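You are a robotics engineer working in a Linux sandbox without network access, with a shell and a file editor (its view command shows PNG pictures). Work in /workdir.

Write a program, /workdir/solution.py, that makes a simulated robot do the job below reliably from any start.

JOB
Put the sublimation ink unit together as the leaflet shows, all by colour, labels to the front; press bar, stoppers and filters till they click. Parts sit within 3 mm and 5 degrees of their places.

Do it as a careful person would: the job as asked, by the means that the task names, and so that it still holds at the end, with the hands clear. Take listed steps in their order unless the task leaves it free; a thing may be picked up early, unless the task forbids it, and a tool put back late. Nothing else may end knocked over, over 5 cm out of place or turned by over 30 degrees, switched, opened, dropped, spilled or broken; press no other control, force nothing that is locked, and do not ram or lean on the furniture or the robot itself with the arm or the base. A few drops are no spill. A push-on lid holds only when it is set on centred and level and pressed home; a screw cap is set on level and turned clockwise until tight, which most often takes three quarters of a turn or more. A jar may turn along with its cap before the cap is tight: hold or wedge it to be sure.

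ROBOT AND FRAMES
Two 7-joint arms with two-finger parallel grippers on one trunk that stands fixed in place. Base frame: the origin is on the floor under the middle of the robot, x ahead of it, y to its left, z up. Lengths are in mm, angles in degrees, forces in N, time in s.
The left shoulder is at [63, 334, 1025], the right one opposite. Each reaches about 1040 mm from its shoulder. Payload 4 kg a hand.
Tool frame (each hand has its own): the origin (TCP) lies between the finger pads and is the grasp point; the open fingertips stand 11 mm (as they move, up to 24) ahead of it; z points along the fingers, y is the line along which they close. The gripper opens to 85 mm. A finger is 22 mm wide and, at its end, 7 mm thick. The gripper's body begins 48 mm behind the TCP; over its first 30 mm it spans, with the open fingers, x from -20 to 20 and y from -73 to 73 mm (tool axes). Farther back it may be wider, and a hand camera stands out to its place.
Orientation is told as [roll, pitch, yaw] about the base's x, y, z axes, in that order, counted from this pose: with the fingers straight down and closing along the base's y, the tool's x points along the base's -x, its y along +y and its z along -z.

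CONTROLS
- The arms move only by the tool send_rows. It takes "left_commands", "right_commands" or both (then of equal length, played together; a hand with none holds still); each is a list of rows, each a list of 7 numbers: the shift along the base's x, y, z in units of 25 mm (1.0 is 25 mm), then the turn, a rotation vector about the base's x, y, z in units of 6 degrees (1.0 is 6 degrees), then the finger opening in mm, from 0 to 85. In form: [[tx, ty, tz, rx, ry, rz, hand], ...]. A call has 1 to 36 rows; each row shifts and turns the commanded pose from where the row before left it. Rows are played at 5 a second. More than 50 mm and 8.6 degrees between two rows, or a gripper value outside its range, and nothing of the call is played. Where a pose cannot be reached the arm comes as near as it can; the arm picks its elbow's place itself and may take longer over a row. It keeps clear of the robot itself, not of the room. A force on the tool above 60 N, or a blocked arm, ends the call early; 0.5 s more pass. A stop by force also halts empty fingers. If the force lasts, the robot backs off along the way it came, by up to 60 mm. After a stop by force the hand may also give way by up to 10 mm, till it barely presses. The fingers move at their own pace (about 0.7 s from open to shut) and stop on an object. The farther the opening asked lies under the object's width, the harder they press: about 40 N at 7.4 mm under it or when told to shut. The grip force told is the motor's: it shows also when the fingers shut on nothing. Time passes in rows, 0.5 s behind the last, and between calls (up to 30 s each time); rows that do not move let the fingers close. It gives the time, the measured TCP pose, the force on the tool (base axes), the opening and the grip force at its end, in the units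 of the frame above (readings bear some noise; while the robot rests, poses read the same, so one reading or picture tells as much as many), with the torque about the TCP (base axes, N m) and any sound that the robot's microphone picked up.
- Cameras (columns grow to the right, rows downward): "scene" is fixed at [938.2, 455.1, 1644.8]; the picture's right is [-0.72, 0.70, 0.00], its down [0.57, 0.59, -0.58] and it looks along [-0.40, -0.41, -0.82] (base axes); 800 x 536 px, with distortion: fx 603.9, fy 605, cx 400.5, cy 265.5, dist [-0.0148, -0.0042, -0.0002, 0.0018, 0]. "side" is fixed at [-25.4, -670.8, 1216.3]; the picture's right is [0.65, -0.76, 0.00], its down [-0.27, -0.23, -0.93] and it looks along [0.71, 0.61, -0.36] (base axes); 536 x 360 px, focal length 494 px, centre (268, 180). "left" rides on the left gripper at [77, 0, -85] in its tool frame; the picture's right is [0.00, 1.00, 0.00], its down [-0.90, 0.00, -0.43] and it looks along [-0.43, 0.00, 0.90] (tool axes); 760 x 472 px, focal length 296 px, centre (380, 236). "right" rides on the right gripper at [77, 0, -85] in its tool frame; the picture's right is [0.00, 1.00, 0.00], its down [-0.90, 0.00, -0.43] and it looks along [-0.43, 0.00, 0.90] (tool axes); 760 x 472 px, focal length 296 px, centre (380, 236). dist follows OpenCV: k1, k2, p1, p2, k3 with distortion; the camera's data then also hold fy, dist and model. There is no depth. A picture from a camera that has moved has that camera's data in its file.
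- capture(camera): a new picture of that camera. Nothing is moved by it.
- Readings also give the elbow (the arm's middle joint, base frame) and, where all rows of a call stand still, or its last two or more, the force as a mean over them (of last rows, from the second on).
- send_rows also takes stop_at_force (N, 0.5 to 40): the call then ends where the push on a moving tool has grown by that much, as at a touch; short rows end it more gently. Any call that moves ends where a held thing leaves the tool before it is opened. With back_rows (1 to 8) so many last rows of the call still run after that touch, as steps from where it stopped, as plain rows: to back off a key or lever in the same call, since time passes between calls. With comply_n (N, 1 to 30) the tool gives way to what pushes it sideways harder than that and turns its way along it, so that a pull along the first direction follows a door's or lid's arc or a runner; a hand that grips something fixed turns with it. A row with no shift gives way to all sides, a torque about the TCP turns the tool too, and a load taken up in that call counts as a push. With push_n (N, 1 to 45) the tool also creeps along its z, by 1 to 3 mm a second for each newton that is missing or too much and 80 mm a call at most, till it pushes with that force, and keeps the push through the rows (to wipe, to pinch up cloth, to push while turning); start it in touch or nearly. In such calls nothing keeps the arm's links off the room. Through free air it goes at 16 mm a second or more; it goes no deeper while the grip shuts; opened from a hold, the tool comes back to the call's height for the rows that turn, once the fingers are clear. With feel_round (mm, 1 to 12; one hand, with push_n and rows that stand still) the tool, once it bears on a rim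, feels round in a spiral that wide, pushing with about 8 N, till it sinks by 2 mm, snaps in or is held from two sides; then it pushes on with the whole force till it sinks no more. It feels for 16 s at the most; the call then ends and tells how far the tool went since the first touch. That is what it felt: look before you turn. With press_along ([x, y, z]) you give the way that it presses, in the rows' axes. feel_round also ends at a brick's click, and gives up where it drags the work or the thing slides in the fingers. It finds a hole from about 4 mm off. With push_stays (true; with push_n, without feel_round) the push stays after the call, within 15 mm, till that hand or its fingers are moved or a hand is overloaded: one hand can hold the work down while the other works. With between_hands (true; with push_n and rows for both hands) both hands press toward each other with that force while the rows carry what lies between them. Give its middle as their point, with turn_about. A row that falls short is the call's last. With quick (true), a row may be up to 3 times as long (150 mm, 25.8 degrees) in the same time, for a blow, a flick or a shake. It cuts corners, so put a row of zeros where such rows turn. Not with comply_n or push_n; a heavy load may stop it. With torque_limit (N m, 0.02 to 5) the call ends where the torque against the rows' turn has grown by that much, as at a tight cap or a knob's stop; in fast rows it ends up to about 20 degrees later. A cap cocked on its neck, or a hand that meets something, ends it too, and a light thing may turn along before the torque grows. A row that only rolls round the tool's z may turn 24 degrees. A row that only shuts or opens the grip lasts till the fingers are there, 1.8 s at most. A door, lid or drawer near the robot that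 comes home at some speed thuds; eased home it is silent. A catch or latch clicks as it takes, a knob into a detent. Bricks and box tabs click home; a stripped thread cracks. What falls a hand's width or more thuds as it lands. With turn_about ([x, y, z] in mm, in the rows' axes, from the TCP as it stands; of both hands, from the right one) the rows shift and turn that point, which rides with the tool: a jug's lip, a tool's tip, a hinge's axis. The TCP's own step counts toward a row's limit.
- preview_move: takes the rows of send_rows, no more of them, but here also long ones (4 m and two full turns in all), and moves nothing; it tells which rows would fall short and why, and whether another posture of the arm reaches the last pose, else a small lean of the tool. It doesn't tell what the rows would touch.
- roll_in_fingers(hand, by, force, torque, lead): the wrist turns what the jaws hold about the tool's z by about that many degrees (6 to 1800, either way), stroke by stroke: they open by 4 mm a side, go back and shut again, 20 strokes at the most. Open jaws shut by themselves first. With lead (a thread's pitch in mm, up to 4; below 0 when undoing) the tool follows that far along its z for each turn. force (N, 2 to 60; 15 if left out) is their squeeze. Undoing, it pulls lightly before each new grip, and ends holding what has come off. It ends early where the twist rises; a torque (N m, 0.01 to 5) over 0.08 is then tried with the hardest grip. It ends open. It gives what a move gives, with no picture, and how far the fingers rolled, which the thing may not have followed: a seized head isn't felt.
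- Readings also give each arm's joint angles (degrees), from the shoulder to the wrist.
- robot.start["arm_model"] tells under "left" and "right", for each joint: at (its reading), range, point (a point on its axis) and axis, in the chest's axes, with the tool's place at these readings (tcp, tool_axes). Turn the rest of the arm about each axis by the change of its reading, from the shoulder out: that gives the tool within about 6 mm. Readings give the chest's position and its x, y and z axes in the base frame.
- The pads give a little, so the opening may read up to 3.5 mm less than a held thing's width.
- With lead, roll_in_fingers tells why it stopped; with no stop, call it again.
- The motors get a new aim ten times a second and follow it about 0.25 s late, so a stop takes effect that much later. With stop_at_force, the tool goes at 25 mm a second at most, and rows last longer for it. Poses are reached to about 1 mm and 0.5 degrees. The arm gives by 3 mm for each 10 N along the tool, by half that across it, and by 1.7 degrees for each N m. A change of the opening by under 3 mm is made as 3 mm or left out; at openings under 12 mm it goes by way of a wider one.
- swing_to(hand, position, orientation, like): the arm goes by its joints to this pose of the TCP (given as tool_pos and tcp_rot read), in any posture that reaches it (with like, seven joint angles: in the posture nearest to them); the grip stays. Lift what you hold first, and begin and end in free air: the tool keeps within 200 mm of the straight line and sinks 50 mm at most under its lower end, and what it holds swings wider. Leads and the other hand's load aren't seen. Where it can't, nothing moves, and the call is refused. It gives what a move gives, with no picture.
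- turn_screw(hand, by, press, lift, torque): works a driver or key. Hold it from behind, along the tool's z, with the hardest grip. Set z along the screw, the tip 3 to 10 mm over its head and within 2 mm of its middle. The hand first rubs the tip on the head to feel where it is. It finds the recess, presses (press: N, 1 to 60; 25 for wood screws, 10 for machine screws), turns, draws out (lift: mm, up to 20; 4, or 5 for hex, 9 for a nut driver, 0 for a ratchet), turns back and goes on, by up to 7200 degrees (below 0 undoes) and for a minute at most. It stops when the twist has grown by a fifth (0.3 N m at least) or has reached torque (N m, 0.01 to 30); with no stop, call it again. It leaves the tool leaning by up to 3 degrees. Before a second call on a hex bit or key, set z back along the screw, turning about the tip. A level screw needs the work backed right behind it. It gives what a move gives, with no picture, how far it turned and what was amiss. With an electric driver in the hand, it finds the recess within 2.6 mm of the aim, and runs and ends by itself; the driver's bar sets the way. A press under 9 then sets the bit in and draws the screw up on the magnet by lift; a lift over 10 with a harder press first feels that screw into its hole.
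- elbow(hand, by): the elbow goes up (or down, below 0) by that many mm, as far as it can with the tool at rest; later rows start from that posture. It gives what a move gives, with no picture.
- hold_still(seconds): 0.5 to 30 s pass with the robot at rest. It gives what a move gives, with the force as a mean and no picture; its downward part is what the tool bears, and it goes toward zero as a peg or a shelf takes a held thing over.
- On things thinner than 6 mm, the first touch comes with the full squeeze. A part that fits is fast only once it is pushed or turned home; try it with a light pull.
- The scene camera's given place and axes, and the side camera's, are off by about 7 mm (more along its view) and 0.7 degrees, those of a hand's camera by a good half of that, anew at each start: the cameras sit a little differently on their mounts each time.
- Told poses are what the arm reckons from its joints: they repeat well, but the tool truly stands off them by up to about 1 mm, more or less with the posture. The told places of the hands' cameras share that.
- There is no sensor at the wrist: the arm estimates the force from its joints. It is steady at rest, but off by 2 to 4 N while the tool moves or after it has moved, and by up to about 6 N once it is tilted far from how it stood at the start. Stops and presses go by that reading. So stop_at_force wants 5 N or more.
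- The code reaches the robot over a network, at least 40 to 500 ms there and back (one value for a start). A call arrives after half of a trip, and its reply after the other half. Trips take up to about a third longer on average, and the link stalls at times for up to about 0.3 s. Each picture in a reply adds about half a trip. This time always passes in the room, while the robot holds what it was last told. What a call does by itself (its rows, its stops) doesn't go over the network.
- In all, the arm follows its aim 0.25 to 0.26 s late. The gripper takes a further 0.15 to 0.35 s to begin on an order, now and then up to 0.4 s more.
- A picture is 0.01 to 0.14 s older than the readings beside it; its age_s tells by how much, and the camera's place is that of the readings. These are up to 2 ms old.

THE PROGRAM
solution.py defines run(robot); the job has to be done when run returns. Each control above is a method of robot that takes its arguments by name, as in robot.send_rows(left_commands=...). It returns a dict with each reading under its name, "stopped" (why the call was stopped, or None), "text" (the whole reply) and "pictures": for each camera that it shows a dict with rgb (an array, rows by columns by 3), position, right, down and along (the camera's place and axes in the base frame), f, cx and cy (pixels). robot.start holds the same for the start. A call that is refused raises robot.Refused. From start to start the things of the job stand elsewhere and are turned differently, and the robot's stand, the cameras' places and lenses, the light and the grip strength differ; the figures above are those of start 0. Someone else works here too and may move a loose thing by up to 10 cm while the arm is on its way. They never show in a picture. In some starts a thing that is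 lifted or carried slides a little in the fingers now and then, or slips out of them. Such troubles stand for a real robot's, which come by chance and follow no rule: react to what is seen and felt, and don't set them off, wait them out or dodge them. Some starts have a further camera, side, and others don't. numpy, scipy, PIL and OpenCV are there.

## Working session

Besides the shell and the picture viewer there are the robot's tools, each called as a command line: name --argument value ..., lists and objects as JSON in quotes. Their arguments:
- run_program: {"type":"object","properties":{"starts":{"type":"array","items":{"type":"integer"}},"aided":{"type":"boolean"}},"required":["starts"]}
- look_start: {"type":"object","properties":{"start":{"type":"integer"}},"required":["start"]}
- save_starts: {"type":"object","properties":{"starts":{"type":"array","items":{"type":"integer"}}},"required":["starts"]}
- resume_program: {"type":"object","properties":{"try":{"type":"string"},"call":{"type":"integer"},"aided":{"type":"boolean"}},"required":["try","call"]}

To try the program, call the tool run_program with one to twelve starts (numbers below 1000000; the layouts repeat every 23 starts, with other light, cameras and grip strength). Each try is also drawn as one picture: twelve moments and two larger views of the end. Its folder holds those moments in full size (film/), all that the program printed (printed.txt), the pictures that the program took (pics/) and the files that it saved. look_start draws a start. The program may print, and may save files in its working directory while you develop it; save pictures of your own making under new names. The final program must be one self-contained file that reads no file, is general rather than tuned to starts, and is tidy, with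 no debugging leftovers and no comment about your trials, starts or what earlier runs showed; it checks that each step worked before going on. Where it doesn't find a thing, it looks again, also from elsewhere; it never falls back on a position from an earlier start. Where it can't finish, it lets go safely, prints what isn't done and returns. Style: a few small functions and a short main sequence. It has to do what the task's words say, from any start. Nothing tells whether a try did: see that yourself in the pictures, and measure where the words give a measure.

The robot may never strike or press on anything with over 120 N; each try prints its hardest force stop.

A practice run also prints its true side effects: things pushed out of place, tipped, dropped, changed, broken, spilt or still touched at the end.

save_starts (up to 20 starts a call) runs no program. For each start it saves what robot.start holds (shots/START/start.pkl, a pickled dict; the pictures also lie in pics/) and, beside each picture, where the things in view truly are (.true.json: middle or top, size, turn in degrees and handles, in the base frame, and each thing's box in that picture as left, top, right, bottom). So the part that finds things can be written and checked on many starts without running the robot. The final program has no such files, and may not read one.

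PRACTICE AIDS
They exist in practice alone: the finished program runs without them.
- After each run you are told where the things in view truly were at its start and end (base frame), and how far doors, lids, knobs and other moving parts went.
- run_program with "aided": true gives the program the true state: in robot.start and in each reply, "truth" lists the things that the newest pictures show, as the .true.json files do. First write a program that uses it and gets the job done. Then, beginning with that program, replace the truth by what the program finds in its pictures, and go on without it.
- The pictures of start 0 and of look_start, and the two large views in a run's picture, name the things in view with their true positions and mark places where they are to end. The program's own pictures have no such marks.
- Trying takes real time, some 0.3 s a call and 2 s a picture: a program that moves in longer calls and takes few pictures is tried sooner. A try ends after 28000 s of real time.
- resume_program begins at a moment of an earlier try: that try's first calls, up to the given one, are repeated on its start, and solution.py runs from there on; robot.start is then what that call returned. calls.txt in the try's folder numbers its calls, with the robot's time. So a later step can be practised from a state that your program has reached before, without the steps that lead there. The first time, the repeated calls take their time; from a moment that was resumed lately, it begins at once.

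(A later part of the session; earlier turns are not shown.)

```bash
cd /workdir && cat src/c_find.py src/d_bench.py
```

```text
# ---------------------------------------------------------------- finding things

CELL = 2
GRID = np.mgrid[400:900:CELL, -500:640:CELL].transpose(1, 2, 0)


def spots(xs, ys, zs):
    return np.array(list(itertools.product(xs, ys, zs)), float)


def corners(shape, grow=0):
    return shape[:, None, 1:4] + (shape[:, None, 4:] + grow) * spots(*[(-1, 1)] * 3)


def ring(radius, y, z):
    return np.array([[radius, y, z], [-radius, y, z], [0, y + radius, z], [0, y - radius, z]])


# Places on each kind of thing that show its paint from any side; None stands for its ink colour.
SPOTS = {
    "holder": {"magenta": spots([127], [-12], [40]), "cyan": spots([114], [-12], [40]),
               "yellow": spots([140], [-12], [40]), "white": spots([-83, 0, 83], [-28, 28], [RIM])},
    "block": {"wood": spots([0, -74, -42, 42, 74], [0, -30, 30], [12])},
    "tank": {"white": np.r_[spots([-11, 11], [0, 20], [80]), ring(4, PORT_Y, PORT_TOP)], None: ring(5, -PORT_Y, PORT_TOP)},
    "fallen tank": {"white": np.r_[spots([0], [-12, 12], [68]), spots([0], [PORT_Y], [84])],
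                    None: np.r_[spots([0], [-15, 15], [50]), spots([-2, 0, 2], [-PORT_Y], [85])]},
    "bar": {"orange": np.r_[spots([-4, 4], [0], [18, 30]), spots([-85, -45, 45, 85], [0], [4])]},
    "stopper": {None: np.r_[spots([0], [0], [13, 4]), ring(5, 0, 17)]},
    "filter": {"white": np.r_[ring(7, 0, 15), spots([0], [0], [4, 9])], None: spots([0], [0], [25, 28])},
}

# How each kind may rest: the turn from upright, the height of its origin, and the paint all round it.
RESTS = {
    "holder": [(Z * 0, 0, None)], "block": [(Z * 0, 0, "bare")], "bar": [(Z * 0, 0, None), (X * 99, 8.8, None)],
    "tank": [(Z * 0, 0, None), (Y * 90, 17, None), (Y * -90, 17, None), (X * 90, 25, None), (X * -90, 25, None)],
    "stopper": [(Y * 90, 7, "bare"), (Z * 0, 12 - STEM, "wood")],
    "filter": [(Y * 90, 8.5, "bare"), (Y * 62, 2.1, "bare"), (Z * 0, 12 - STEM, "wood")],
}


def unhidden(view, solids, level=0):
    """The weight of each pixel: nil on the fingers and on solids that rise over this level, else the greater the nearer the table."""
    rows, columns = np.indices(view.rgb.shape[:2], np.float32) - np.float32(view.centre[::-1, None, None])
    mask = (300 / (view.told[2, 3] - TABLE)) ** 4 / (1 + (rows ** 2 + columns ** 2) / view.focal ** 2) ** 2
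    mask = np.pad(np.float32(mask[5:-5, 5:-5]), 5)
    for shape, pose in [(gripper(view.gap), view.tool), *solids]:
        for points in apply(pose, corners(shape, 1)):
            seen = apply(inverse(view.camera()), points)
            if seen[:, 2].min() > 5 and points[:, 2].max() > TABLE + level + 7 and shape is not SHAPES["block"]:
                cv2.fillConvexPoly(mask, cv2.convexHull(view.pixels(seen).round().astype(np.int32)), 0)
    return mask


def colouring(name, pose):
    """The paints to be expected of a thing at this pose, each with its places."""
    ground = next((paint for _, height, paint in RESTS[name[0]] if abs(pose[2, 3] - TABLE - height) < .1), None)
    ink = "glossy" if name == ("stopper", "black") and ground == "bare" else name[1]
    kind = "fallen tank" if name in TANKS and pose[2, 2] < .5 else name[0]
    paints = [(paint or ink, apply(pose, places)) for paint, places in SPOTS[kind].items()]
    if ground:
        reach = np.abs(SHAPES[name[0]][:, 4:6]).max(0) + 9
        around = apply(pose, spots([-reach[0], reach[0]], [-reach[1], reach[1]], [0, 25]))
        paints.append((ground, np.c_[around[:, :2], np.full(8, pose[2, 3] + (STEM if ground == "wood" else 0))]))
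    return paints


def rating(name, pose, views, masks):
    """How well colours and edges in these views suit the named thing at this pose, from 0 to 1."""
    paints = colouring(name, pose)
    marks, weights = np.array([0] + [.01] * len(paints)), np.full(len(paints) + 1, .02)
    for view, mask in zip(views, masks):
        back = inverse(view.camera())
        points, tangents = outline(SHAPES[name[0]], inverse(back @ pose)[:3, 3], 2)
        pixels, ahead = (view.pixels(apply(back @ pose, points + tangents * way))[None] for way in (0, .1))
        along = (ahead - pixels) @ [1, 1j]
        seen = [(-(sample(view.edges, pixels) @ [1, 1j] * along.conj() / (along + 1e-9)).real, pixels)]
        for paint, places in paints:
            pixels = view.pixels(apply(back, places))[None]
            seen.append((sample(view.paint(paint), pixels) / 255, pixels))
        marks += [(mark * sample(mask, pixels)).mean() for mark, pixels in seen]
        weights += [sample(mask, pixels).mean() for _, pixels in seen]
    marks /= weights
    if DEBUG: print(np.round(marks,2).tolist(),end='')  #D
    return marks[0] * np.prod(marks[1:]) ** (1 / len(paints))


def agreed(views, masks, grid, height, paint=None):
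    """A paint, or else the edges, on a level grid, as far as the views agree on it there."""
    total, weights = 0, .05
    for view, mask in zip(views, masks):
        weight = view.flattened(mask, grid, height)
        flat = view.flattened(view.paint(paint) if paint else view.smooth, grid, height)
        flat = flat / np.float32(255) if paint else grain(flat, .4 * np.ptp(grid[:2, 0, 0]))
        total, weights = total + flat * weight, weights + weight
    return total / weights


def guesses(name, views, masks, grid, level):
    """Poses on the table, or on a level over it, at which the views agree on the thing's colours and outline, best first."""
    layer = functools.cache(lambda height, paint: agreed(views, masks, grid, height, paint).ravel())

    def layers(points, paint):
        return [(layer(round(z / 2 / cell) * 2 * cell, paint), round(x / cell) * grid.shape[1] + round(y / cell))
                for x, y, z in points]

    shape, cell, found = SHAPES[name[0]], grid[1, 0, 0] - grid[0, 0, 0], []
    size = np.linalg.norm(shape[:, 1:4] + shape[:, 4:], axis=1).max()
    for turn, height, _ in RESTS[name[0]][:1 if level else None]:
        rest = frame(Z * (TABLE + level + height), turn)
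        points, tangents = outline(shape, rest[2, :3] * 1000, 1.5 + size / 20)
        for yaw in np.arange(0, 360 if turn.any() or name[0] not in PLUGS else 1, min(15, 350 / size)):
            pose = frame(turn=Z * yaw) @ rest
            paints = [layers(places, paint) for paint, places in colouring(name, pose)]
            cells, scores = np.flatnonzero(paints[0][0][0] > .15) - paints[0][0][1], 1
            for places in paints:
                scores = scores * np.mean([flat.take(cells + shift, mode="clip") for flat, shift in places], 0) ** (1 / len(paints))
                cells, scores = cells[scores > .35], scores[scores > .35]
            along = np.complex64(tangents @ pose[:2, :3].T @ [1j, 1])
            edges = sum(flat.take(cells + shift, mode="clip") * way.conj() ** 2 for way, (flat, shift) in zip(along, layers(apply(pose, points), None)))
            scores *= -edges.real / sum(abs(along) ** 2)
            found += [(scores[i], nudged(pose, [*grid.reshape(-1, 2)[cells[i] % (grid.size // 2)], 0])) for i in np.argsort(-scores)[:4]]
    return sorted(found, key=lambda guess: -guess[0])


def find(name, views, others, grid=GRID, level=0):
    """Likely poses of a thing in these views, each with its rating, best first."""
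    masks = [unhidden(view, others, level) for view in views]
    tried, found, ranked = [], [], guesses(name, views, masks, grid, level)
    for score, guess in ranked:
        if len(tried) > 5 or score < .6 * ranked[0][0]:
            break
        if all(distance(guess, pose) > 8 or np.linalg.norm(turn_between(guess, pose)) > 25 for pose in tried):
            tried.append(guess)
            near = sorted(views, key=lambda view: distance(view.told, guess))[:4]
            pose = measure(SHAPES[name[0]], guess, near, (3, 3, 0, 0, 0, 10), others, reaches=(4, 3, 2, 2))
            found.append((rating(name, pose, views, masks), pose))
            if DEBUG: print('   ',name,show(guess),'%.2f rating %.2f'%(score,found[-1][0]))  #D
    return sorted(found, key=lambda result: -result[0])


def adjust(views, things):
    """Refine the camera's mount in one hand's views, together with the places of these (shape, pose)."""
    mount = views[0].mount.copy()

    def moving(view, pose, index):
        return lambda change: inverse(view.camera(mount + change[:6])) @ nudged(pose, [*change[index:index + 2], 0], Z * change[index + 2])

    sights = [(view, shape, moving(view, pose, 6 + 3 * index), view.blockers([]))
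              for view in views for index, (shape, pose) in enumerate(things)]
    sights += [(view, finger_marks(view.gap), lambda change, view=view: inverse(view.camera(mount + change[:6])) @ view.tool, [])
               for view in views]
    change = fit(sights, [1, 1, 1, .4, .4, .4] + [2, 2, 1] * len(things), (4, 3, 2, 2), step=4)
    views[0].mount += change[:6]


# ---------------------------------------------------------------- what stands on the table

LOW, TALL, WIDE = 60, 275, 144  # heights allowed for unknown things, and the width from which one counts as tall


class Bench:
    def __init__(self, hands):
        self.hands, self.things, self.leads = hands, {}, {}
        self.handled, self.done, self.unclicked = [], [], []
        self.wall, self.front, self.clutter = 480, 450, []

    def solids(self, *without):
        tubes = [(TUBES, self.things[HOLDER])] if HOLDER in self.things and HOLDER not in without else []
        return [(SHAPES[name[0]], pose) for name, pose in self.things.items() if name not in without] + tubes

    def others(self, *names):
        """What else stands on the table."""
        return self.solids(*names, *[hand.name() for hand in self.hands])

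    def loads(self):
        return [(SHAPES[hand.name()[0]], hand.pose @ hand.load[1]) for hand in self.hands if hand.load]

    def place(self, name, pose):
        """Note where a thing is; parts that are mounted go along with the holder."""
        if name == HOLDER:
            for part in self.done:
                self.things[part] = pose @ inverse(self.things[HOLDER]) @ self.things[part]
        self.things[name] = pose

    def seat(self, name):
        """Where a part belongs."""
        kind, colour = name
        if kind == "bar":
            return self.things[HOLDER] @ frame(Z * POST_TOP)
        if kind == "tank":
            return self.things[HOLDER] @ frame([POCKET_X[colour], 0, FLOOR])
        return self.things["tank", colour] @ frame([0, PORT_Y if kind == "filter" else -PORT_Y, PORT_TOP - STEM])

    def ahead(self, name):
        """The bench as it will be when this part's turn has come."""
        later = copy.copy(self)
        later.things = dict(self.things)
        for part in ORDER[:ORDER.index(name)]:
            if part not in self.done:
                later.things[part] = later.seat(part)
        return later

    def from_things(self, *without):
        """For each cell of the grid, its distance from the known things."""
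        free = np.ones(GRID.shape[:2], np.uint8)
        for shape, pose in self.solids(*without):
            cells = (apply(pose, corners(shape).reshape(-1, 3))[:, :2] - GRID[0, 0]) / CELL
            cv2.fillConvexPoly(free, cv2.convexHull(cells[:, ::-1].astype(np.int32)), 0)
        return ndimage.distance_transform_edt(free) * CELL

    def chart(self, views):
        """Find the ends of the dark table top, and whatever else covers it in all views."""
        masks, xs, ys = [unhidden(view, []) for view in views], GRID[:, 0, 0], GRID[0, :, 1]
        edges = ndimage.uniform_filter(agreed(views, masks, GRID, TABLE).real, 3)
        self.wall = ys[(edges[xs > 560].mean(0) * (ys > 200)).argmax()]
        self.front = xs[(edges[:, ys < self.wall].mean(1) * (xs > 420)).argmin()]
        brights = [cv2.morphologyEx(view.smooth.max(2), cv2.MORPH_CLOSE, np.ones((13, 13))) for view in views]
        darkest = np.min([np.where(view.flattened(mask, GRID, TABLE) > 0, view.flattened(bright, GRID, TABLE), 255)
                          for view, mask, bright in zip(views, masks, brights)], 0)
        top = (GRID[..., 0] > self.front + 8) & (GRID[..., 1] < self.wall - 8)
        covered = top & (darkest > 1.5 * np.median(darkest[top]) + 12) & (self.from_things() > 20)
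        depth = ndimage.distance_transform_edt(ndimage.binary_fill_holes(covered)) * CELL
        self.clutter = []
        for height, half in ((LOW, 14), (TALL, WIDE / 2)):
            if depth.max() > half:
                region = (ndimage.distance_transform_edt(depth <= half) * CELL < half * 1.5) & (depth > 0)
                spread = ndimage.distance_transform_edt(~region) - ndimage.distance_transform_edt(region)
                self.clutter.append((TABLE + height, spread * CELL))

    def from_clutter(self, points):
        cells = np.clip(np.round((points[..., :2] - GRID[0, 0]) / CELL).astype(int), 0, np.array(GRID.shape[:2]) - 1)
        gaps = np.full(points.shape[:-1], 99.)
        for top, spread in self.clutter:
            gaps = np.minimum(gaps, np.maximum(spread[cells[..., 0], cells[..., 1]], points[..., 2] - top))
        return gaps

    def from_wall(self, points):
        """The table's left end is taken for a wall, with a window sill that juts out of it."""
        inward = self.wall - points[..., 1]
        sill = np.hypot(np.maximum(inward - 58, 0), np.maximum(abs(points[..., 2] - 995) - 30, 0))
        return np.minimum(inward, sill)

    def room(self, tools, spheres, name=None):
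        """For each tool pose, how far the balls stay from the wall and the known things but the
        named one, and how far from the clutter."""
        centres = placed(tools, spheres)
        wall, clutter = ((gaps(centres) - spheres[:, 3]).min(1) for gaps in (self.from_wall, self.from_clutter))
        return np.minimum(clearance(tools, spheres, self.solids(name)), wall), clutter
```

```bash
cd /workdir && cat src/d_grip.py src/e_hand.py src/f_move.py
```

```text
# ---------------------------------------------------------------- clearance and grips

def balls(shape):
    """Balls (x, y, z, radius) that fill a shape, with the corners of its slabs as points."""
    found = []
    for round_, *rest in shape:
        centre, half = np.array(rest[:3]), np.array(rest[3:])
        radius = max(half.min(), 2)
        spans = np.maximum(half - radius, 0) * ([0, 0, 1] if round_ else 1)
        lines = [np.linspace(-span, span, int(span / radius * 1.3 + .6) + 1) * (span > radius / 3.25) for span in spans]
        found += [[*centre + offset, half[0] if round_ and half[0] < 10 else radius] for offset in itertools.product(*lines)]
        if not round_ and half.max() > 15 and half[0] != 19.5:
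            found += [[*centre + half * signs, 0] for signs in itertools.product((-1, 1), repeat=3)]
    return np.array(found)


@functools.cache
def hand_balls(opening):
    return balls(np.vstack([gripper(opening), FITTINGS]))


def load_balls(kind, hold, width):
    """Balls that fill the hand and what it holds."""
    spheres = balls(SHAPES[kind])
    return np.vstack([hand_balls(width), np.c_[apply(hold, spheres[:, :3]), spheres[:, 3]]])


def clearance(poses, spheres, obstacles, most=20.0):
    """For each pose, how far the balls stay from the obstacles, a list of (shape, pose)."""
    centres, radii = placed(poses, spheres).reshape(-1, 3), np.tile(spheres[:, 3], len(poses))
    bottoms, gaps = centres[:, 2] - radii, np.full(len(poses), most)
    for shape, pose in obstacles:
        points = apply(pose, corners(shape).reshape(-1, 3))
        near = np.flatnonzero(bottoms < points[:, 2].max() + most)
        for axis, low, high in zip((0, 1), points.min(0), points.max(0)):
            near = near[abs(centres[near, axis] - (low + high) / 2) - radii[near] < (high - low) / 2 + most]
        near = near[gaps[near // len(spheres)] > -5]
        for part in np.array_split(near, len(near) // 20000 + 1):
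            np.minimum.at(gaps, part // len(spheres), outside(shape, apply(inverse(pose), centres[part])).min(1) - radii[part])
    return gaps


def lowest(poses, spheres):
    return (poses[:, 2, :3] @ spheres[:, :3].T + poses[:, 2, 3:] - spheres[:, 3]).min(1)


def pinch(tip, ahead, closing, width):
    """Tool pose with the fingertips at tip, pointing ahead and closing along that axis."""
    tool = np.eye(4)
    tool[:3] = np.c_[np.cross(closing, ahead), closing, ahead, tip - ahead * fingertip(width)]
    return tool


@functools.cache
def grips(kind):
    """Ways to hold a thing, as (tool pose in its frame, its width there, cost)."""
    found = []
    for (closing, width, low, high, bottoms, depths), lean, way in itertools.product(
            GRIP_FACES[kind], (0, 20, 27, 35, 50, 65, 80, 90, 100, 115, 135), (1,) if kind in PLUGS else (1, -1)):
        across = np.cross(closing, Z) * way
        sine, cosine = np.sin(np.radians(lean)), np.cos(np.radians(lean))
        for bottom, depth in itertools.product(bottoms, depths):
            tip, ahead = Z * (bottom + 11 * sine) + across * (depth - 11 * abs(cosine)), across * sine - Z * cosine
            tool = pinch(tip, ahead, closing, width)
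            axis = apply(inverse(tool), np.outer(np.arange(low + .25, high, .5), Z))
            held = np.clip(np.minimum(11 - abs(axis[:, 0]), fingertip(width) - axis[:, 2]) / 3, 0, 1).sum() / 2
            lying = kind in PLUGS and depth < width / 2 and lean > 20
            free = clearance(tool[None], hand_balls(width + 1), [(SHAPES[kind], frame())])[0] > 0
            if held > 3.5 and free and (lean or way > 0) and (bottom > 8 or lying and lean < 90):
                cost = 12 / min(held, 18) + (lean / 45) ** 2 * (kind == "tank") + (lying and depth < width / 3)
                found.append((tip, ahead, closing, width, cost))
    if kind in PLUGS:  # by its two ends, where a lying plug cannot be had by its sides
        length, radius = round(SHAPES[kind][-1, [3, 6]].sum()), GRIP_FACES[kind][0][1] / 2
        found += [([radius * depth, aside, length / 2], X, Z, length, 5) for depth, aside in ((.75, 0), (.5, -6.5), (.5, 6.5))]
    return [(pinch(tip, ahead, closing * side, width), width, cost) for tip, ahead, closing, width, cost in found for side in (-1, 1)]


# ---------------------------------------------------------------- one arm

FINGERS_DOWN = np.diag([-1., 1, -1])


class Trouble(Exception):
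    """A step did not go as planned."""


class NoWay(Trouble):
    """The arm cannot get there."""


def turns(axis, angles):
    return Rotation.from_rotvec(np.outer(angles, axis), degrees=True)


class Hand:
    def __init__(self, robot, side):
        self.robot, self.side, self.outward = robot, side, 1 if side == "left" else -1
        model = robot.start["arm_model"][side]
        self.points = np.array(model["point"]) + robot.start["chest position"]
        self.axes, self.zero, self.limits = (np.array(model[key]) for key in ("axis", "at", "range"))
        self.read(robot.start)
        self.first, self.aim, self.opening, self.mount = self.pose, self.pose, 85.0, np.zeros(6)
        self.first_view = View(robot.start["pictures"][side], self.pose, self.gap, self.mount)
        self.lens = inverse(self.pose) @ self.first_view.told
        self.load, self.parked, self.clicks = None, False, 0
        tools, (base, shoulder, _, elbow, _, wrist, _) = self.links(np.vstack([np.zeros(7), np.eye(7)]))
        self.upright, self.signs = tools[0], np.sign([turn_between(tools[0], tool).sum() for tool in tools[1:]])
        self.shoulder = np.r_[base[0, :2], shoulder[0, 2]]
        self.upper, self.fore, self.hand = np.diff([shoulder[0, 2], elbow[0, 2], wrist[0, 2], tools[0, 2, 3]])
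        self.nook = self.facing([340, 325 * self.outward, 1330])
        self.nook_arm = self.arm(self.postures(self.nook[None])[0])[1][:, 0]

    def links(self, track):
        """For each row of joint angles: the tool's pose and the places of the seven joints."""
        link, places = np.tile(np.eye(4), (len(track), 1, 1)), []
        for point, axis, angles in zip(self.points, self.axes, (track - self.zero).T):
            places.append(link[:, :3, :3] @ point + link[:, :3, 3])
            link[:, :3, :3] = link[:, :3, :3] @ turns(axis, angles).as_matrix()
            link[:, :3, 3] = places[-1] - link[:, :3, :3] @ point
        return link @ self.first, places

    def arm(self, track):
        """For each row of joint angles: the tool's pose, and points along the arm from the elbow to the tool."""
        tools, places = self.links(track)
        return tools, np.r_[np.linspace(places[3], places[5], 5), np.linspace(places[5], tools[:, :3, 3], 5)[1:]]

    def postures(self, poses):
        """For each tool pose: the joint angles with the elbow up, and a cost that is nil in
        comfortable reach and infinite out of reach."""
        x, y, z = (poses[:, :3, 3] - self.hand * poses[:, :3, 2] - self.shoulder).T
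        out = np.hypot(x, y)
        span = np.hypot(out, z)
        bend = np.arccos(np.clip((span ** 2 - self.upper ** 2 - self.fore ** 2) / (2 * self.upper * self.fore), -1, 1))
        lean = np.arctan2(out, z) - np.arctan2(self.fore * np.sin(bend), self.upper + self.fore * np.cos(bend))
        heading, lean, bend = np.degrees([np.arctan2(y, x), lean, bend])
        rest = (turns(Z, heading) * turns(Y, lean + bend)).inv().as_matrix() @ poses[:, :3, :3] @ self.upright[:3, :3].T
        spin, nod, roll = Rotation.from_matrix(rest).as_euler("ZYZ", degrees=True).T
        flip = 180 * (abs(spin) > 90)
        joints = np.c_[heading, lean, 0 * lean, bend, spin + flip, np.where(flip, -nod, nod), roll + flip]
        joints = (joints * self.signs + 180) % 360 - 180
        return joints, self.strain(joints)

    def strain(self, joints):
        margins = np.minimum(joints - self.limits[:, 0], self.limits[:, 1] - joints) - [5, 3, 5, 14, 5, 4, 5]
        return np.where(margins.min(-1) > 0, (np.maximum(20 - margins, 0) ** 2).sum(-1) / 250, np.inf)

    def read(self, reply):
        self.pose = frame(reply[self.side + "_tool_pos"])
        self.pose[:3, :3] = Rotation.from_euler("xyz", reply[self.side + "_tcp_rot"], degrees=True).as_matrix() @ FINGERS_DOWN
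        self.gap, self.joints = reply[self.side + "_finger_gap"], np.array(reply[self.side + "_joint angles"])
        self.force, self.reply = np.array(reply[self.side + "_contact_force"]), reply

    def look(self):
        return dev_look(self)  #D
        return View(self.robot.capture(camera=self.side)["pictures"][self.side], self.pose, self.gap, self.mount)

    def name(self):
        return self.load and self.load[0]

    def bulk(self):
        """Balls that fill the hand and what it holds."""
        return load_balls(self.load[0][0], self.load[1], round(self.gap)) if self.load else hand_balls(round(self.opening))

    def done(self, reply, aim, feeling=False):
        self.read(reply)
        self.aim = self.pose if reply["stopped"] else aim
        self.clicks += any(sound in (reply.get("heard") or "") for sound in ("snap", "click"))
        state(self)  #D
        if self.load and self.gap < self.opening + 2:
            self.load = None
            raise Trouble("it slipped out of the fingers")
        if reply["stopped"] and not feeling:
            raise Trouble(reply["stopped"])
        return reply["stopped"]

    def play(self, poses, **options):
        """Command these poses, one a row. With options it goes by feel, and tells whether it stopped."""
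        rows = [[*(end - start)[:3, 3] / 25, *turn_between(start, end) / 6, self.opening]
                for start, end in itertools.pairwise([self.aim, *poses])]
        reply = self.robot.send_rows(**{self.side + "_commands": np.array(rows).tolist()}, **options)
        return self.done(reply, poses[-1], bool(options))

    def move(self, pose, step=25, **options):
        shift, turn = (pose - self.aim)[:3, 3], turn_between(self.aim, pose)
        count = int(max(np.linalg.norm(shift) / step, np.linalg.norm(turn) / 7)) + 1
        stopped = self.play([nudged(self.aim, shift * share, turn * share) for share in np.arange(1, count + 1) / count], **options)
        if distance(self.pose, self.aim) > 12:
            raise Trouble("the arm fell short")
        return stopped

    def grip(self, opening):
        self.opening = float(np.clip(opening, 0, 85))
        self.play([self.aim] * 2)

    def swing(self, joints):
        """Go to these joint angles, row by row if the robot refuses to swing there."""
        *track, pose = self.links(np.linspace(self.joints, joints, 7)[1:])[0]
        angles = Rotation.from_matrix(pose[:3, :3] @ FINGERS_DOWN).as_euler("xyz", degrees=True)
        try:
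            self.done(self.robot.swing_to(hand=self.side, position=pose[:3, 3].tolist(), orientation=angles.tolist(), like=joints.tolist()), pose)
        except self.robot.Refused as e:
            log('   REFUSED', e, self.joints, joints)  #D
            for stop in (*track, pose):
                self.move(stop)

    def facing(self, eye, tilt=0.0):
        """The tool pose that sets the camera at eye, looking down, tilted by that much toward the robot."""
        camera = frame(eye, Y * tilt)
        camera[:3, :3] = camera[:3, :3] @ np.c_[-Y, -X, -Z]
        return camera @ inverse(self.lens)


# ---------------------------------------------------------------- getting about

HEADROOM = TABLE + 150  # the height over which hand and load travel


def leeway(bench, hand, track, spheres, name):
    """For each row of joint angles: the gaps to known things, to clutter and to the table."""
    tools, arm = hand.arm(track)
    known, clutter = bench.room(tools, spheres, name)
    other = bench.hands[hand is bench.hands[0]].nook_arm
    known = np.min([known, bench.from_wall(arm[:5]).min(0) - 55, np.linalg.norm(arm[:, :, None] - other, axis=3).min((0, 2)) - 170], 0)
    return np.c_[known, np.minimum(clutter, bench.from_clutter(arm[:5]).min(0) - 55), lowest(tools, spheres) - TABLE]


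def awkwardness(bench, hand, tools, spheres, name=None):
    """The cost of each tool pose by reach and room; infinite where the hand cannot be."""
    joints, cost = hand.postures(tools)
    cost[(lowest(tools, spheres) < TABLE - .7) | (lowest(tools, spheres[spheres[:, 2] < -40]) < TABLE + 5)] = np.inf
    chosen = np.flatnonzero(np.isfinite(cost))
    if len(chosen):
        known, clutter, _ = leeway(bench, hand, joints[chosen], spheres, name).T
        cost[chosen] += np.where(known > -1, 8 / np.maximum(known, .3), np.inf) + np.maximum(15 - clutter, 0) ** 2 / 25
    return cost


def overhead(bench, hand, pose, spheres, name):
    """The pose raised straight up into free air, as far as reach and room allow."""
    need = max(HEADROOM - lowest(pose[None], spheres)[0], 0)
    poses = np.array([raised(pose, rise) for rise in np.arange(0, need + 10, 10)])
    gaps = bench.from_wall(placed(poses, spheres)) - spheres[:, 3]
    fine = np.isfinite(hand.postures(poses)[1]) & (gaps.min(1) >= min(gaps[0].min(), 10))
    return poses[np.cumprod(fine[1:]).sum()]


def levelled(pose, load):
    """The tool pose turned so that a tank in the hand stands upright."""
    if not load or load[0][0] != "tank":
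        return pose
    up = (pose @ load[1])[:3, 2]
    axis = np.cross(up, Z)
    return nudged(pose, turn=axis / (np.linalg.norm(axis) + 1e-9) * np.degrees(np.arccos(np.clip(up[2], -1, 1))))


def route(bench, hand, first, last, spheres, load):
    """Joint angles to swing through from first to last: straight, or else by a detour. None if there is no way."""
    name = load and load[0]
    upright = name in TANKS and (hand.links(np.array([first, last]))[0] @ load[1])[:, 2, 2].min() > .95
    wanted = np.minimum(leeway(bench, hand, np.array([first, last]), spheres, name).min(0) - 3, [20, 20, 110])
    for spread in np.linspace(0, 40, 200):
        corners_ = [first, last]
        if spread:
            via = (first + last) / 2 + spread * RANDOM.normal([0, -.3, 0, 0, 0, 0, 0], [.5, .25, 0, .5, .7, .7, 1])
            tool = levelled(hand.links(via[None])[0][0], load)
            via = hand.postures(tool[None])[0][0] if upright else via
            if hand.strain(via) > 2 or tool[2, 3] > 1400:
                continue
            corners_.insert(1, via)
        stops = np.vstack([first] + [np.linspace(start, end, int(max(abs(end - start) / ([45] * 6 + [130]))) + 2)[1:]
                                     for start, end in itertools.pairwise(corners_)])
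        track = np.vstack([np.linspace(start, end, 9) for start, end in itertools.pairwise(stops)])
        if upright and (hand.links(track)[0] @ load[1])[:, 2, 2].min() < .93:
            continue
        if (leeway(bench, hand, track, spheres, name) >= wanted).all():
            if spread: log('   detour %.0f' % spread)  #D
            return stops[1:]
    return None


def travel(bench, hand, goal):
    """Bring the hand to a pose by way of free air, after the other hand has made room."""
    for other in bench.hands:
        if other is not hand and not other.parked:
            park(bench, other)
    go(bench, hand, goal)


def go(bench, hand, goal):
    spheres, hand.parked = hand.bulk(), False
    hand.move(overhead(bench, hand, hand.aim, spheres, hand.name()))
    over = overhead(bench, hand, goal, spheres, hand.name())
    stops = route(bench, hand, hand.joints, hand.postures(over[None])[0][0], spheres, hand.load)
    if stops is None:
        raise NoWay("there is no free way")
    for joints in stops:
        hand.swing(joints)
    hand.move(goal)


def park(bench, hand):
    poses = np.array([levelled(nudged(hand.nook, Z * rise, Z * yaw), hand.load) for rise in (0, -50, -100) for yaw in (0, 45, -45, 90, -90, 180)])
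    go(bench, hand, poses[(hand.postures(poses)[1] + np.arange(len(poses)) / 5).argmin()])
    hand.parked = True


# ---------------------------------------------------------------- planning a move

SLACKS = {12: 0, 6: 1.5}  # how much wider than a thing the fingers may open to take it, and at what cost
HOVER, DROP = 50, 2.5  # how high the hand waits over a thing, and how far a plug may drop into the block
EASY, REGRIP = 9, 3  # the cost up to which a move is made at once, and that of setting a thing down on the way
Plan = collections.namedtuple("Plan", "cost hand grip width slack pick target final")


def alike(kind, pose):
    """The frames in which a thing of this kind lies just as it does in this one."""
    spins = range(0, 360, 10) if kind in PLUGS else (0, 180) if kind == "bar" else (0,)
    return np.array([pose @ frame(turn=Z * spin) for spin in spins])


def stances(bench, hand, name, poses, ways, slack):
    """For each grip (rows) and each pose of the thing (columns): the cost of the hand being there."""
    costs = np.full((len(ways), len(poses)), np.inf)
    tools = poses @ np.array([grip for grip, _, _ in ways])[:, None]
    for width in {width for _, width, _ in ways}:
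        chosen = (abs(tools[..., 2, 1]) < .2) & (tools[..., 2, 2] < .1) & np.array([[other == width] for _, other, _ in ways])
        costs[chosen] = 0
        for rise in (0, HOVER):
            if chosen.any():
                here = awkwardness(bench, hand, raised(tools[chosen], rise), hand_balls(width + slack), name)
                costs[chosen] = np.maximum(costs[chosen], here)
                chosen &= np.isfinite(costs)
    return costs + 6 * abs(tools[..., 2, 1])


def seats(bench, name):
    """Poses at which to let go of a part in its place, and their costs: a tank may slide down the last bit."""
    if name[0] == "tank":
        return np.array([raised(bench.seat(name), rise) for rise in (0, 6, 12, 18)]), np.array([0, .7, 1.5, 3])
    return alike(name[0], bench.seat(name)), 0


def clearings(bench, name, rest):
    """Poses in which a thing that rests like this can be set down for a while: turned all ways at the most open spots of the table."""
    poses, centred = [], nudged(rest, [*-middle(SHAPES[name[0]], rest)[:2], 0])
    cells = np.dstack([GRID, np.full(GRID.shape[:2], TABLE)])
    space = np.min([bench.from_things(name), bench.from_clutter(cells), bench.from_wall(cells) - 60, GRID[..., 0] - bench.front], 0)
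    merit = np.minimum(space, 130 if name == BAR else 70) - np.linalg.norm(GRID - [580, 130], axis=2) / 12 - np.maximum(GRID[..., 0] - 660, 0)
    for _ in range(3):
        spot = GRID.reshape(-1, 2)[merit.argmax()]
        merit[np.linalg.norm(GRID - spot, axis=2) < 100] -= 100
        poses += [frame([*spot, 0], Z * yaw) @ centred for yaw in range(0, 360, 24)]
    return poses


def stopovers(bench, name):
    """Where a part can wait to be taken another way: on the table, or a plug upright in a free hole of the block."""
    kind, now = name[0], bench.things[name]
    turn, height, _ = RESTS[kind][0]
    poses = [] if kind in PLUGS and now[2, 2] > .9 else clearings(bench, name, frame(Z * (TABLE + height), turn))
    if kind not in PLUGS and now[2, 2] < .9:
        poses += clearings(bench, name, now)
    if kind in PLUGS and BLOCK in bench.things:
        holes = [bench.things[BLOCK] @ frame([x, BORE_Y[kind], 12 - STEM + DROP]) for x in POCKET_X.values()]
        poses += [hole for hole in holes if all(distance(hole, pose) > 15 for pose in bench.things.values())]
    return np.array([alike(kind, pose) for pose in poses])


def options(bench, name, targets, places, final):
    """Plans for the cheapest ways to take a thing and to put it at one of the targets, grip by grip."""
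    ways, starts, plans = grips(name[0]), alike(name[0], bench.things[name]), []
    for (hand, costs), (slack, extra) in itertools.product(zip(bench.hands, places), SLACKS.items()):
        for (grip, width, cost), pick, place in zip(ways, stances(bench, hand, name, starts, ways, slack), costs):
            plans += [Plan(cost + extra + pick[i] + place[j], hand, grip, width, slack, starts[i], targets[j], final)
                      for i, j in itertools.product(pick.argsort()[:2], place.argsort()[:2])]
    return [plan for plan in plans if np.isfinite(plan.cost)]


def hemmed_in(bench, name):
    """Whether a plug will be hard to get at once the parts before it are in their places."""
    later, ways = bench.ahead(name), grips(name[0])
    return min(stances(later, hand, name, alike(name[0], later.things[name]), ways, max(SLACKS)).min() for hand in bench.hands) > 6


def plan_move(bench, name, whim, final=True):
    """The best way to bring a part to its place, or else to a spot from which that is easier."""
    kind, ways, later = name[0], grips(name[0]), bench.ahead(name)
    targets, extra = seats(later, name)
    places = [stances(later, hand, name, targets, ways, 1) + extra for hand in bench.hands]
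    plans = options(bench, name, targets, places, True) if final else []
    rests = stopovers(bench, name)
    if min([plan.cost for plan in plans], default=np.inf) > EASY and len(rests):
        stays = np.array([stances(bench, hand, name, np.concatenate(rests), ways, max(SLACKS)) for hand in bench.hands])
        visits = stays.reshape(*stays.shape[:2], *rests.shape[:2]).min(3)
        taking = visits + np.array([cost for _, _, cost in ways])[:, None]
        onward = (taking + np.min(places, 2)[..., None]).min((0, 1))
        onward = np.minimum(onward, (taking + (visits / 2 + onward + REGRIP).min(2)[..., None]).min((0, 1))).clip(0, 40)
        plans += options(bench, name, np.concatenate(rests), stays / 2 + onward.repeat(rests.shape[1]) + REGRIP, False)
    for plan in sorted(plans, key=lambda plan: plan.cost + RANDOM.uniform(0, whim))[:25]:
        load = name, inverse(plan.grip)
        spheres = load_balls(kind, load[1], plan.width)
        ends = [overhead(bench, plan.hand, raised(end @ plan.grip, HOVER), spheres, name) for end in (plan.pick, plan.target)]
        if route(bench, plan.hand, *plan.hand.postures(np.array(ends))[0], spheres, load) is not None:
            return plan
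    raise Trouble("no way to take it to its place was found")


def plan_drop(bench, hand):
    """Where on the table the load can be left as it sits in the hand."""
    name, hold = hand.load
    targets = np.array([pose for rest in clearings(bench, name, bench.things[name]) for pose in alike(name[0], rest)])
    costs = stances(bench, hand, name, raised(targets, 4), [(inverse(hold), round(hand.gap), 0)], 1)[0]
    if not np.isfinite(costs.min()):
        raise Trouble("there is no place to set it down")
    return targets[costs.argmin()]


def plan_push(bench, name):
    """A free hand and its pose for pushing down on a part with the shut fingertips."""
    top, tools = apply(bench.things[name], Z * height_of(SHAPES[name[0]])), []
    leans = np.array(list(itertools.product((0, 12, 24, 36), range(0, 360, 15), (-1, 1))))
    for lean, yaw, side in leans:
        ahead, closing, across = apply(frame(turn=Z * yaw) @ frame(turn=Y * lean), [-Z, Y * side, X])
        tools.append(pinch(top - across * 8 * bool(lean), ahead, closing, 0))
    tools = np.array(tools)
    costs = np.array([np.maximum(*(awkwardness(bench, hand, raised(tools, rise), hand_balls(0), name) for rise in (-3, 30)))
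                      + leans[:, 0] / 8 + abs(hand.postures(tools)[0] - hand.joints).max(1) / 150 for hand in bench.hands])
    which, index = np.unravel_index(costs.argmin(), costs.shape)
    if not np.isfinite(costs.min()):
        raise Trouble("it cannot be pressed")
    return bench.hands[which], tools[index]
```

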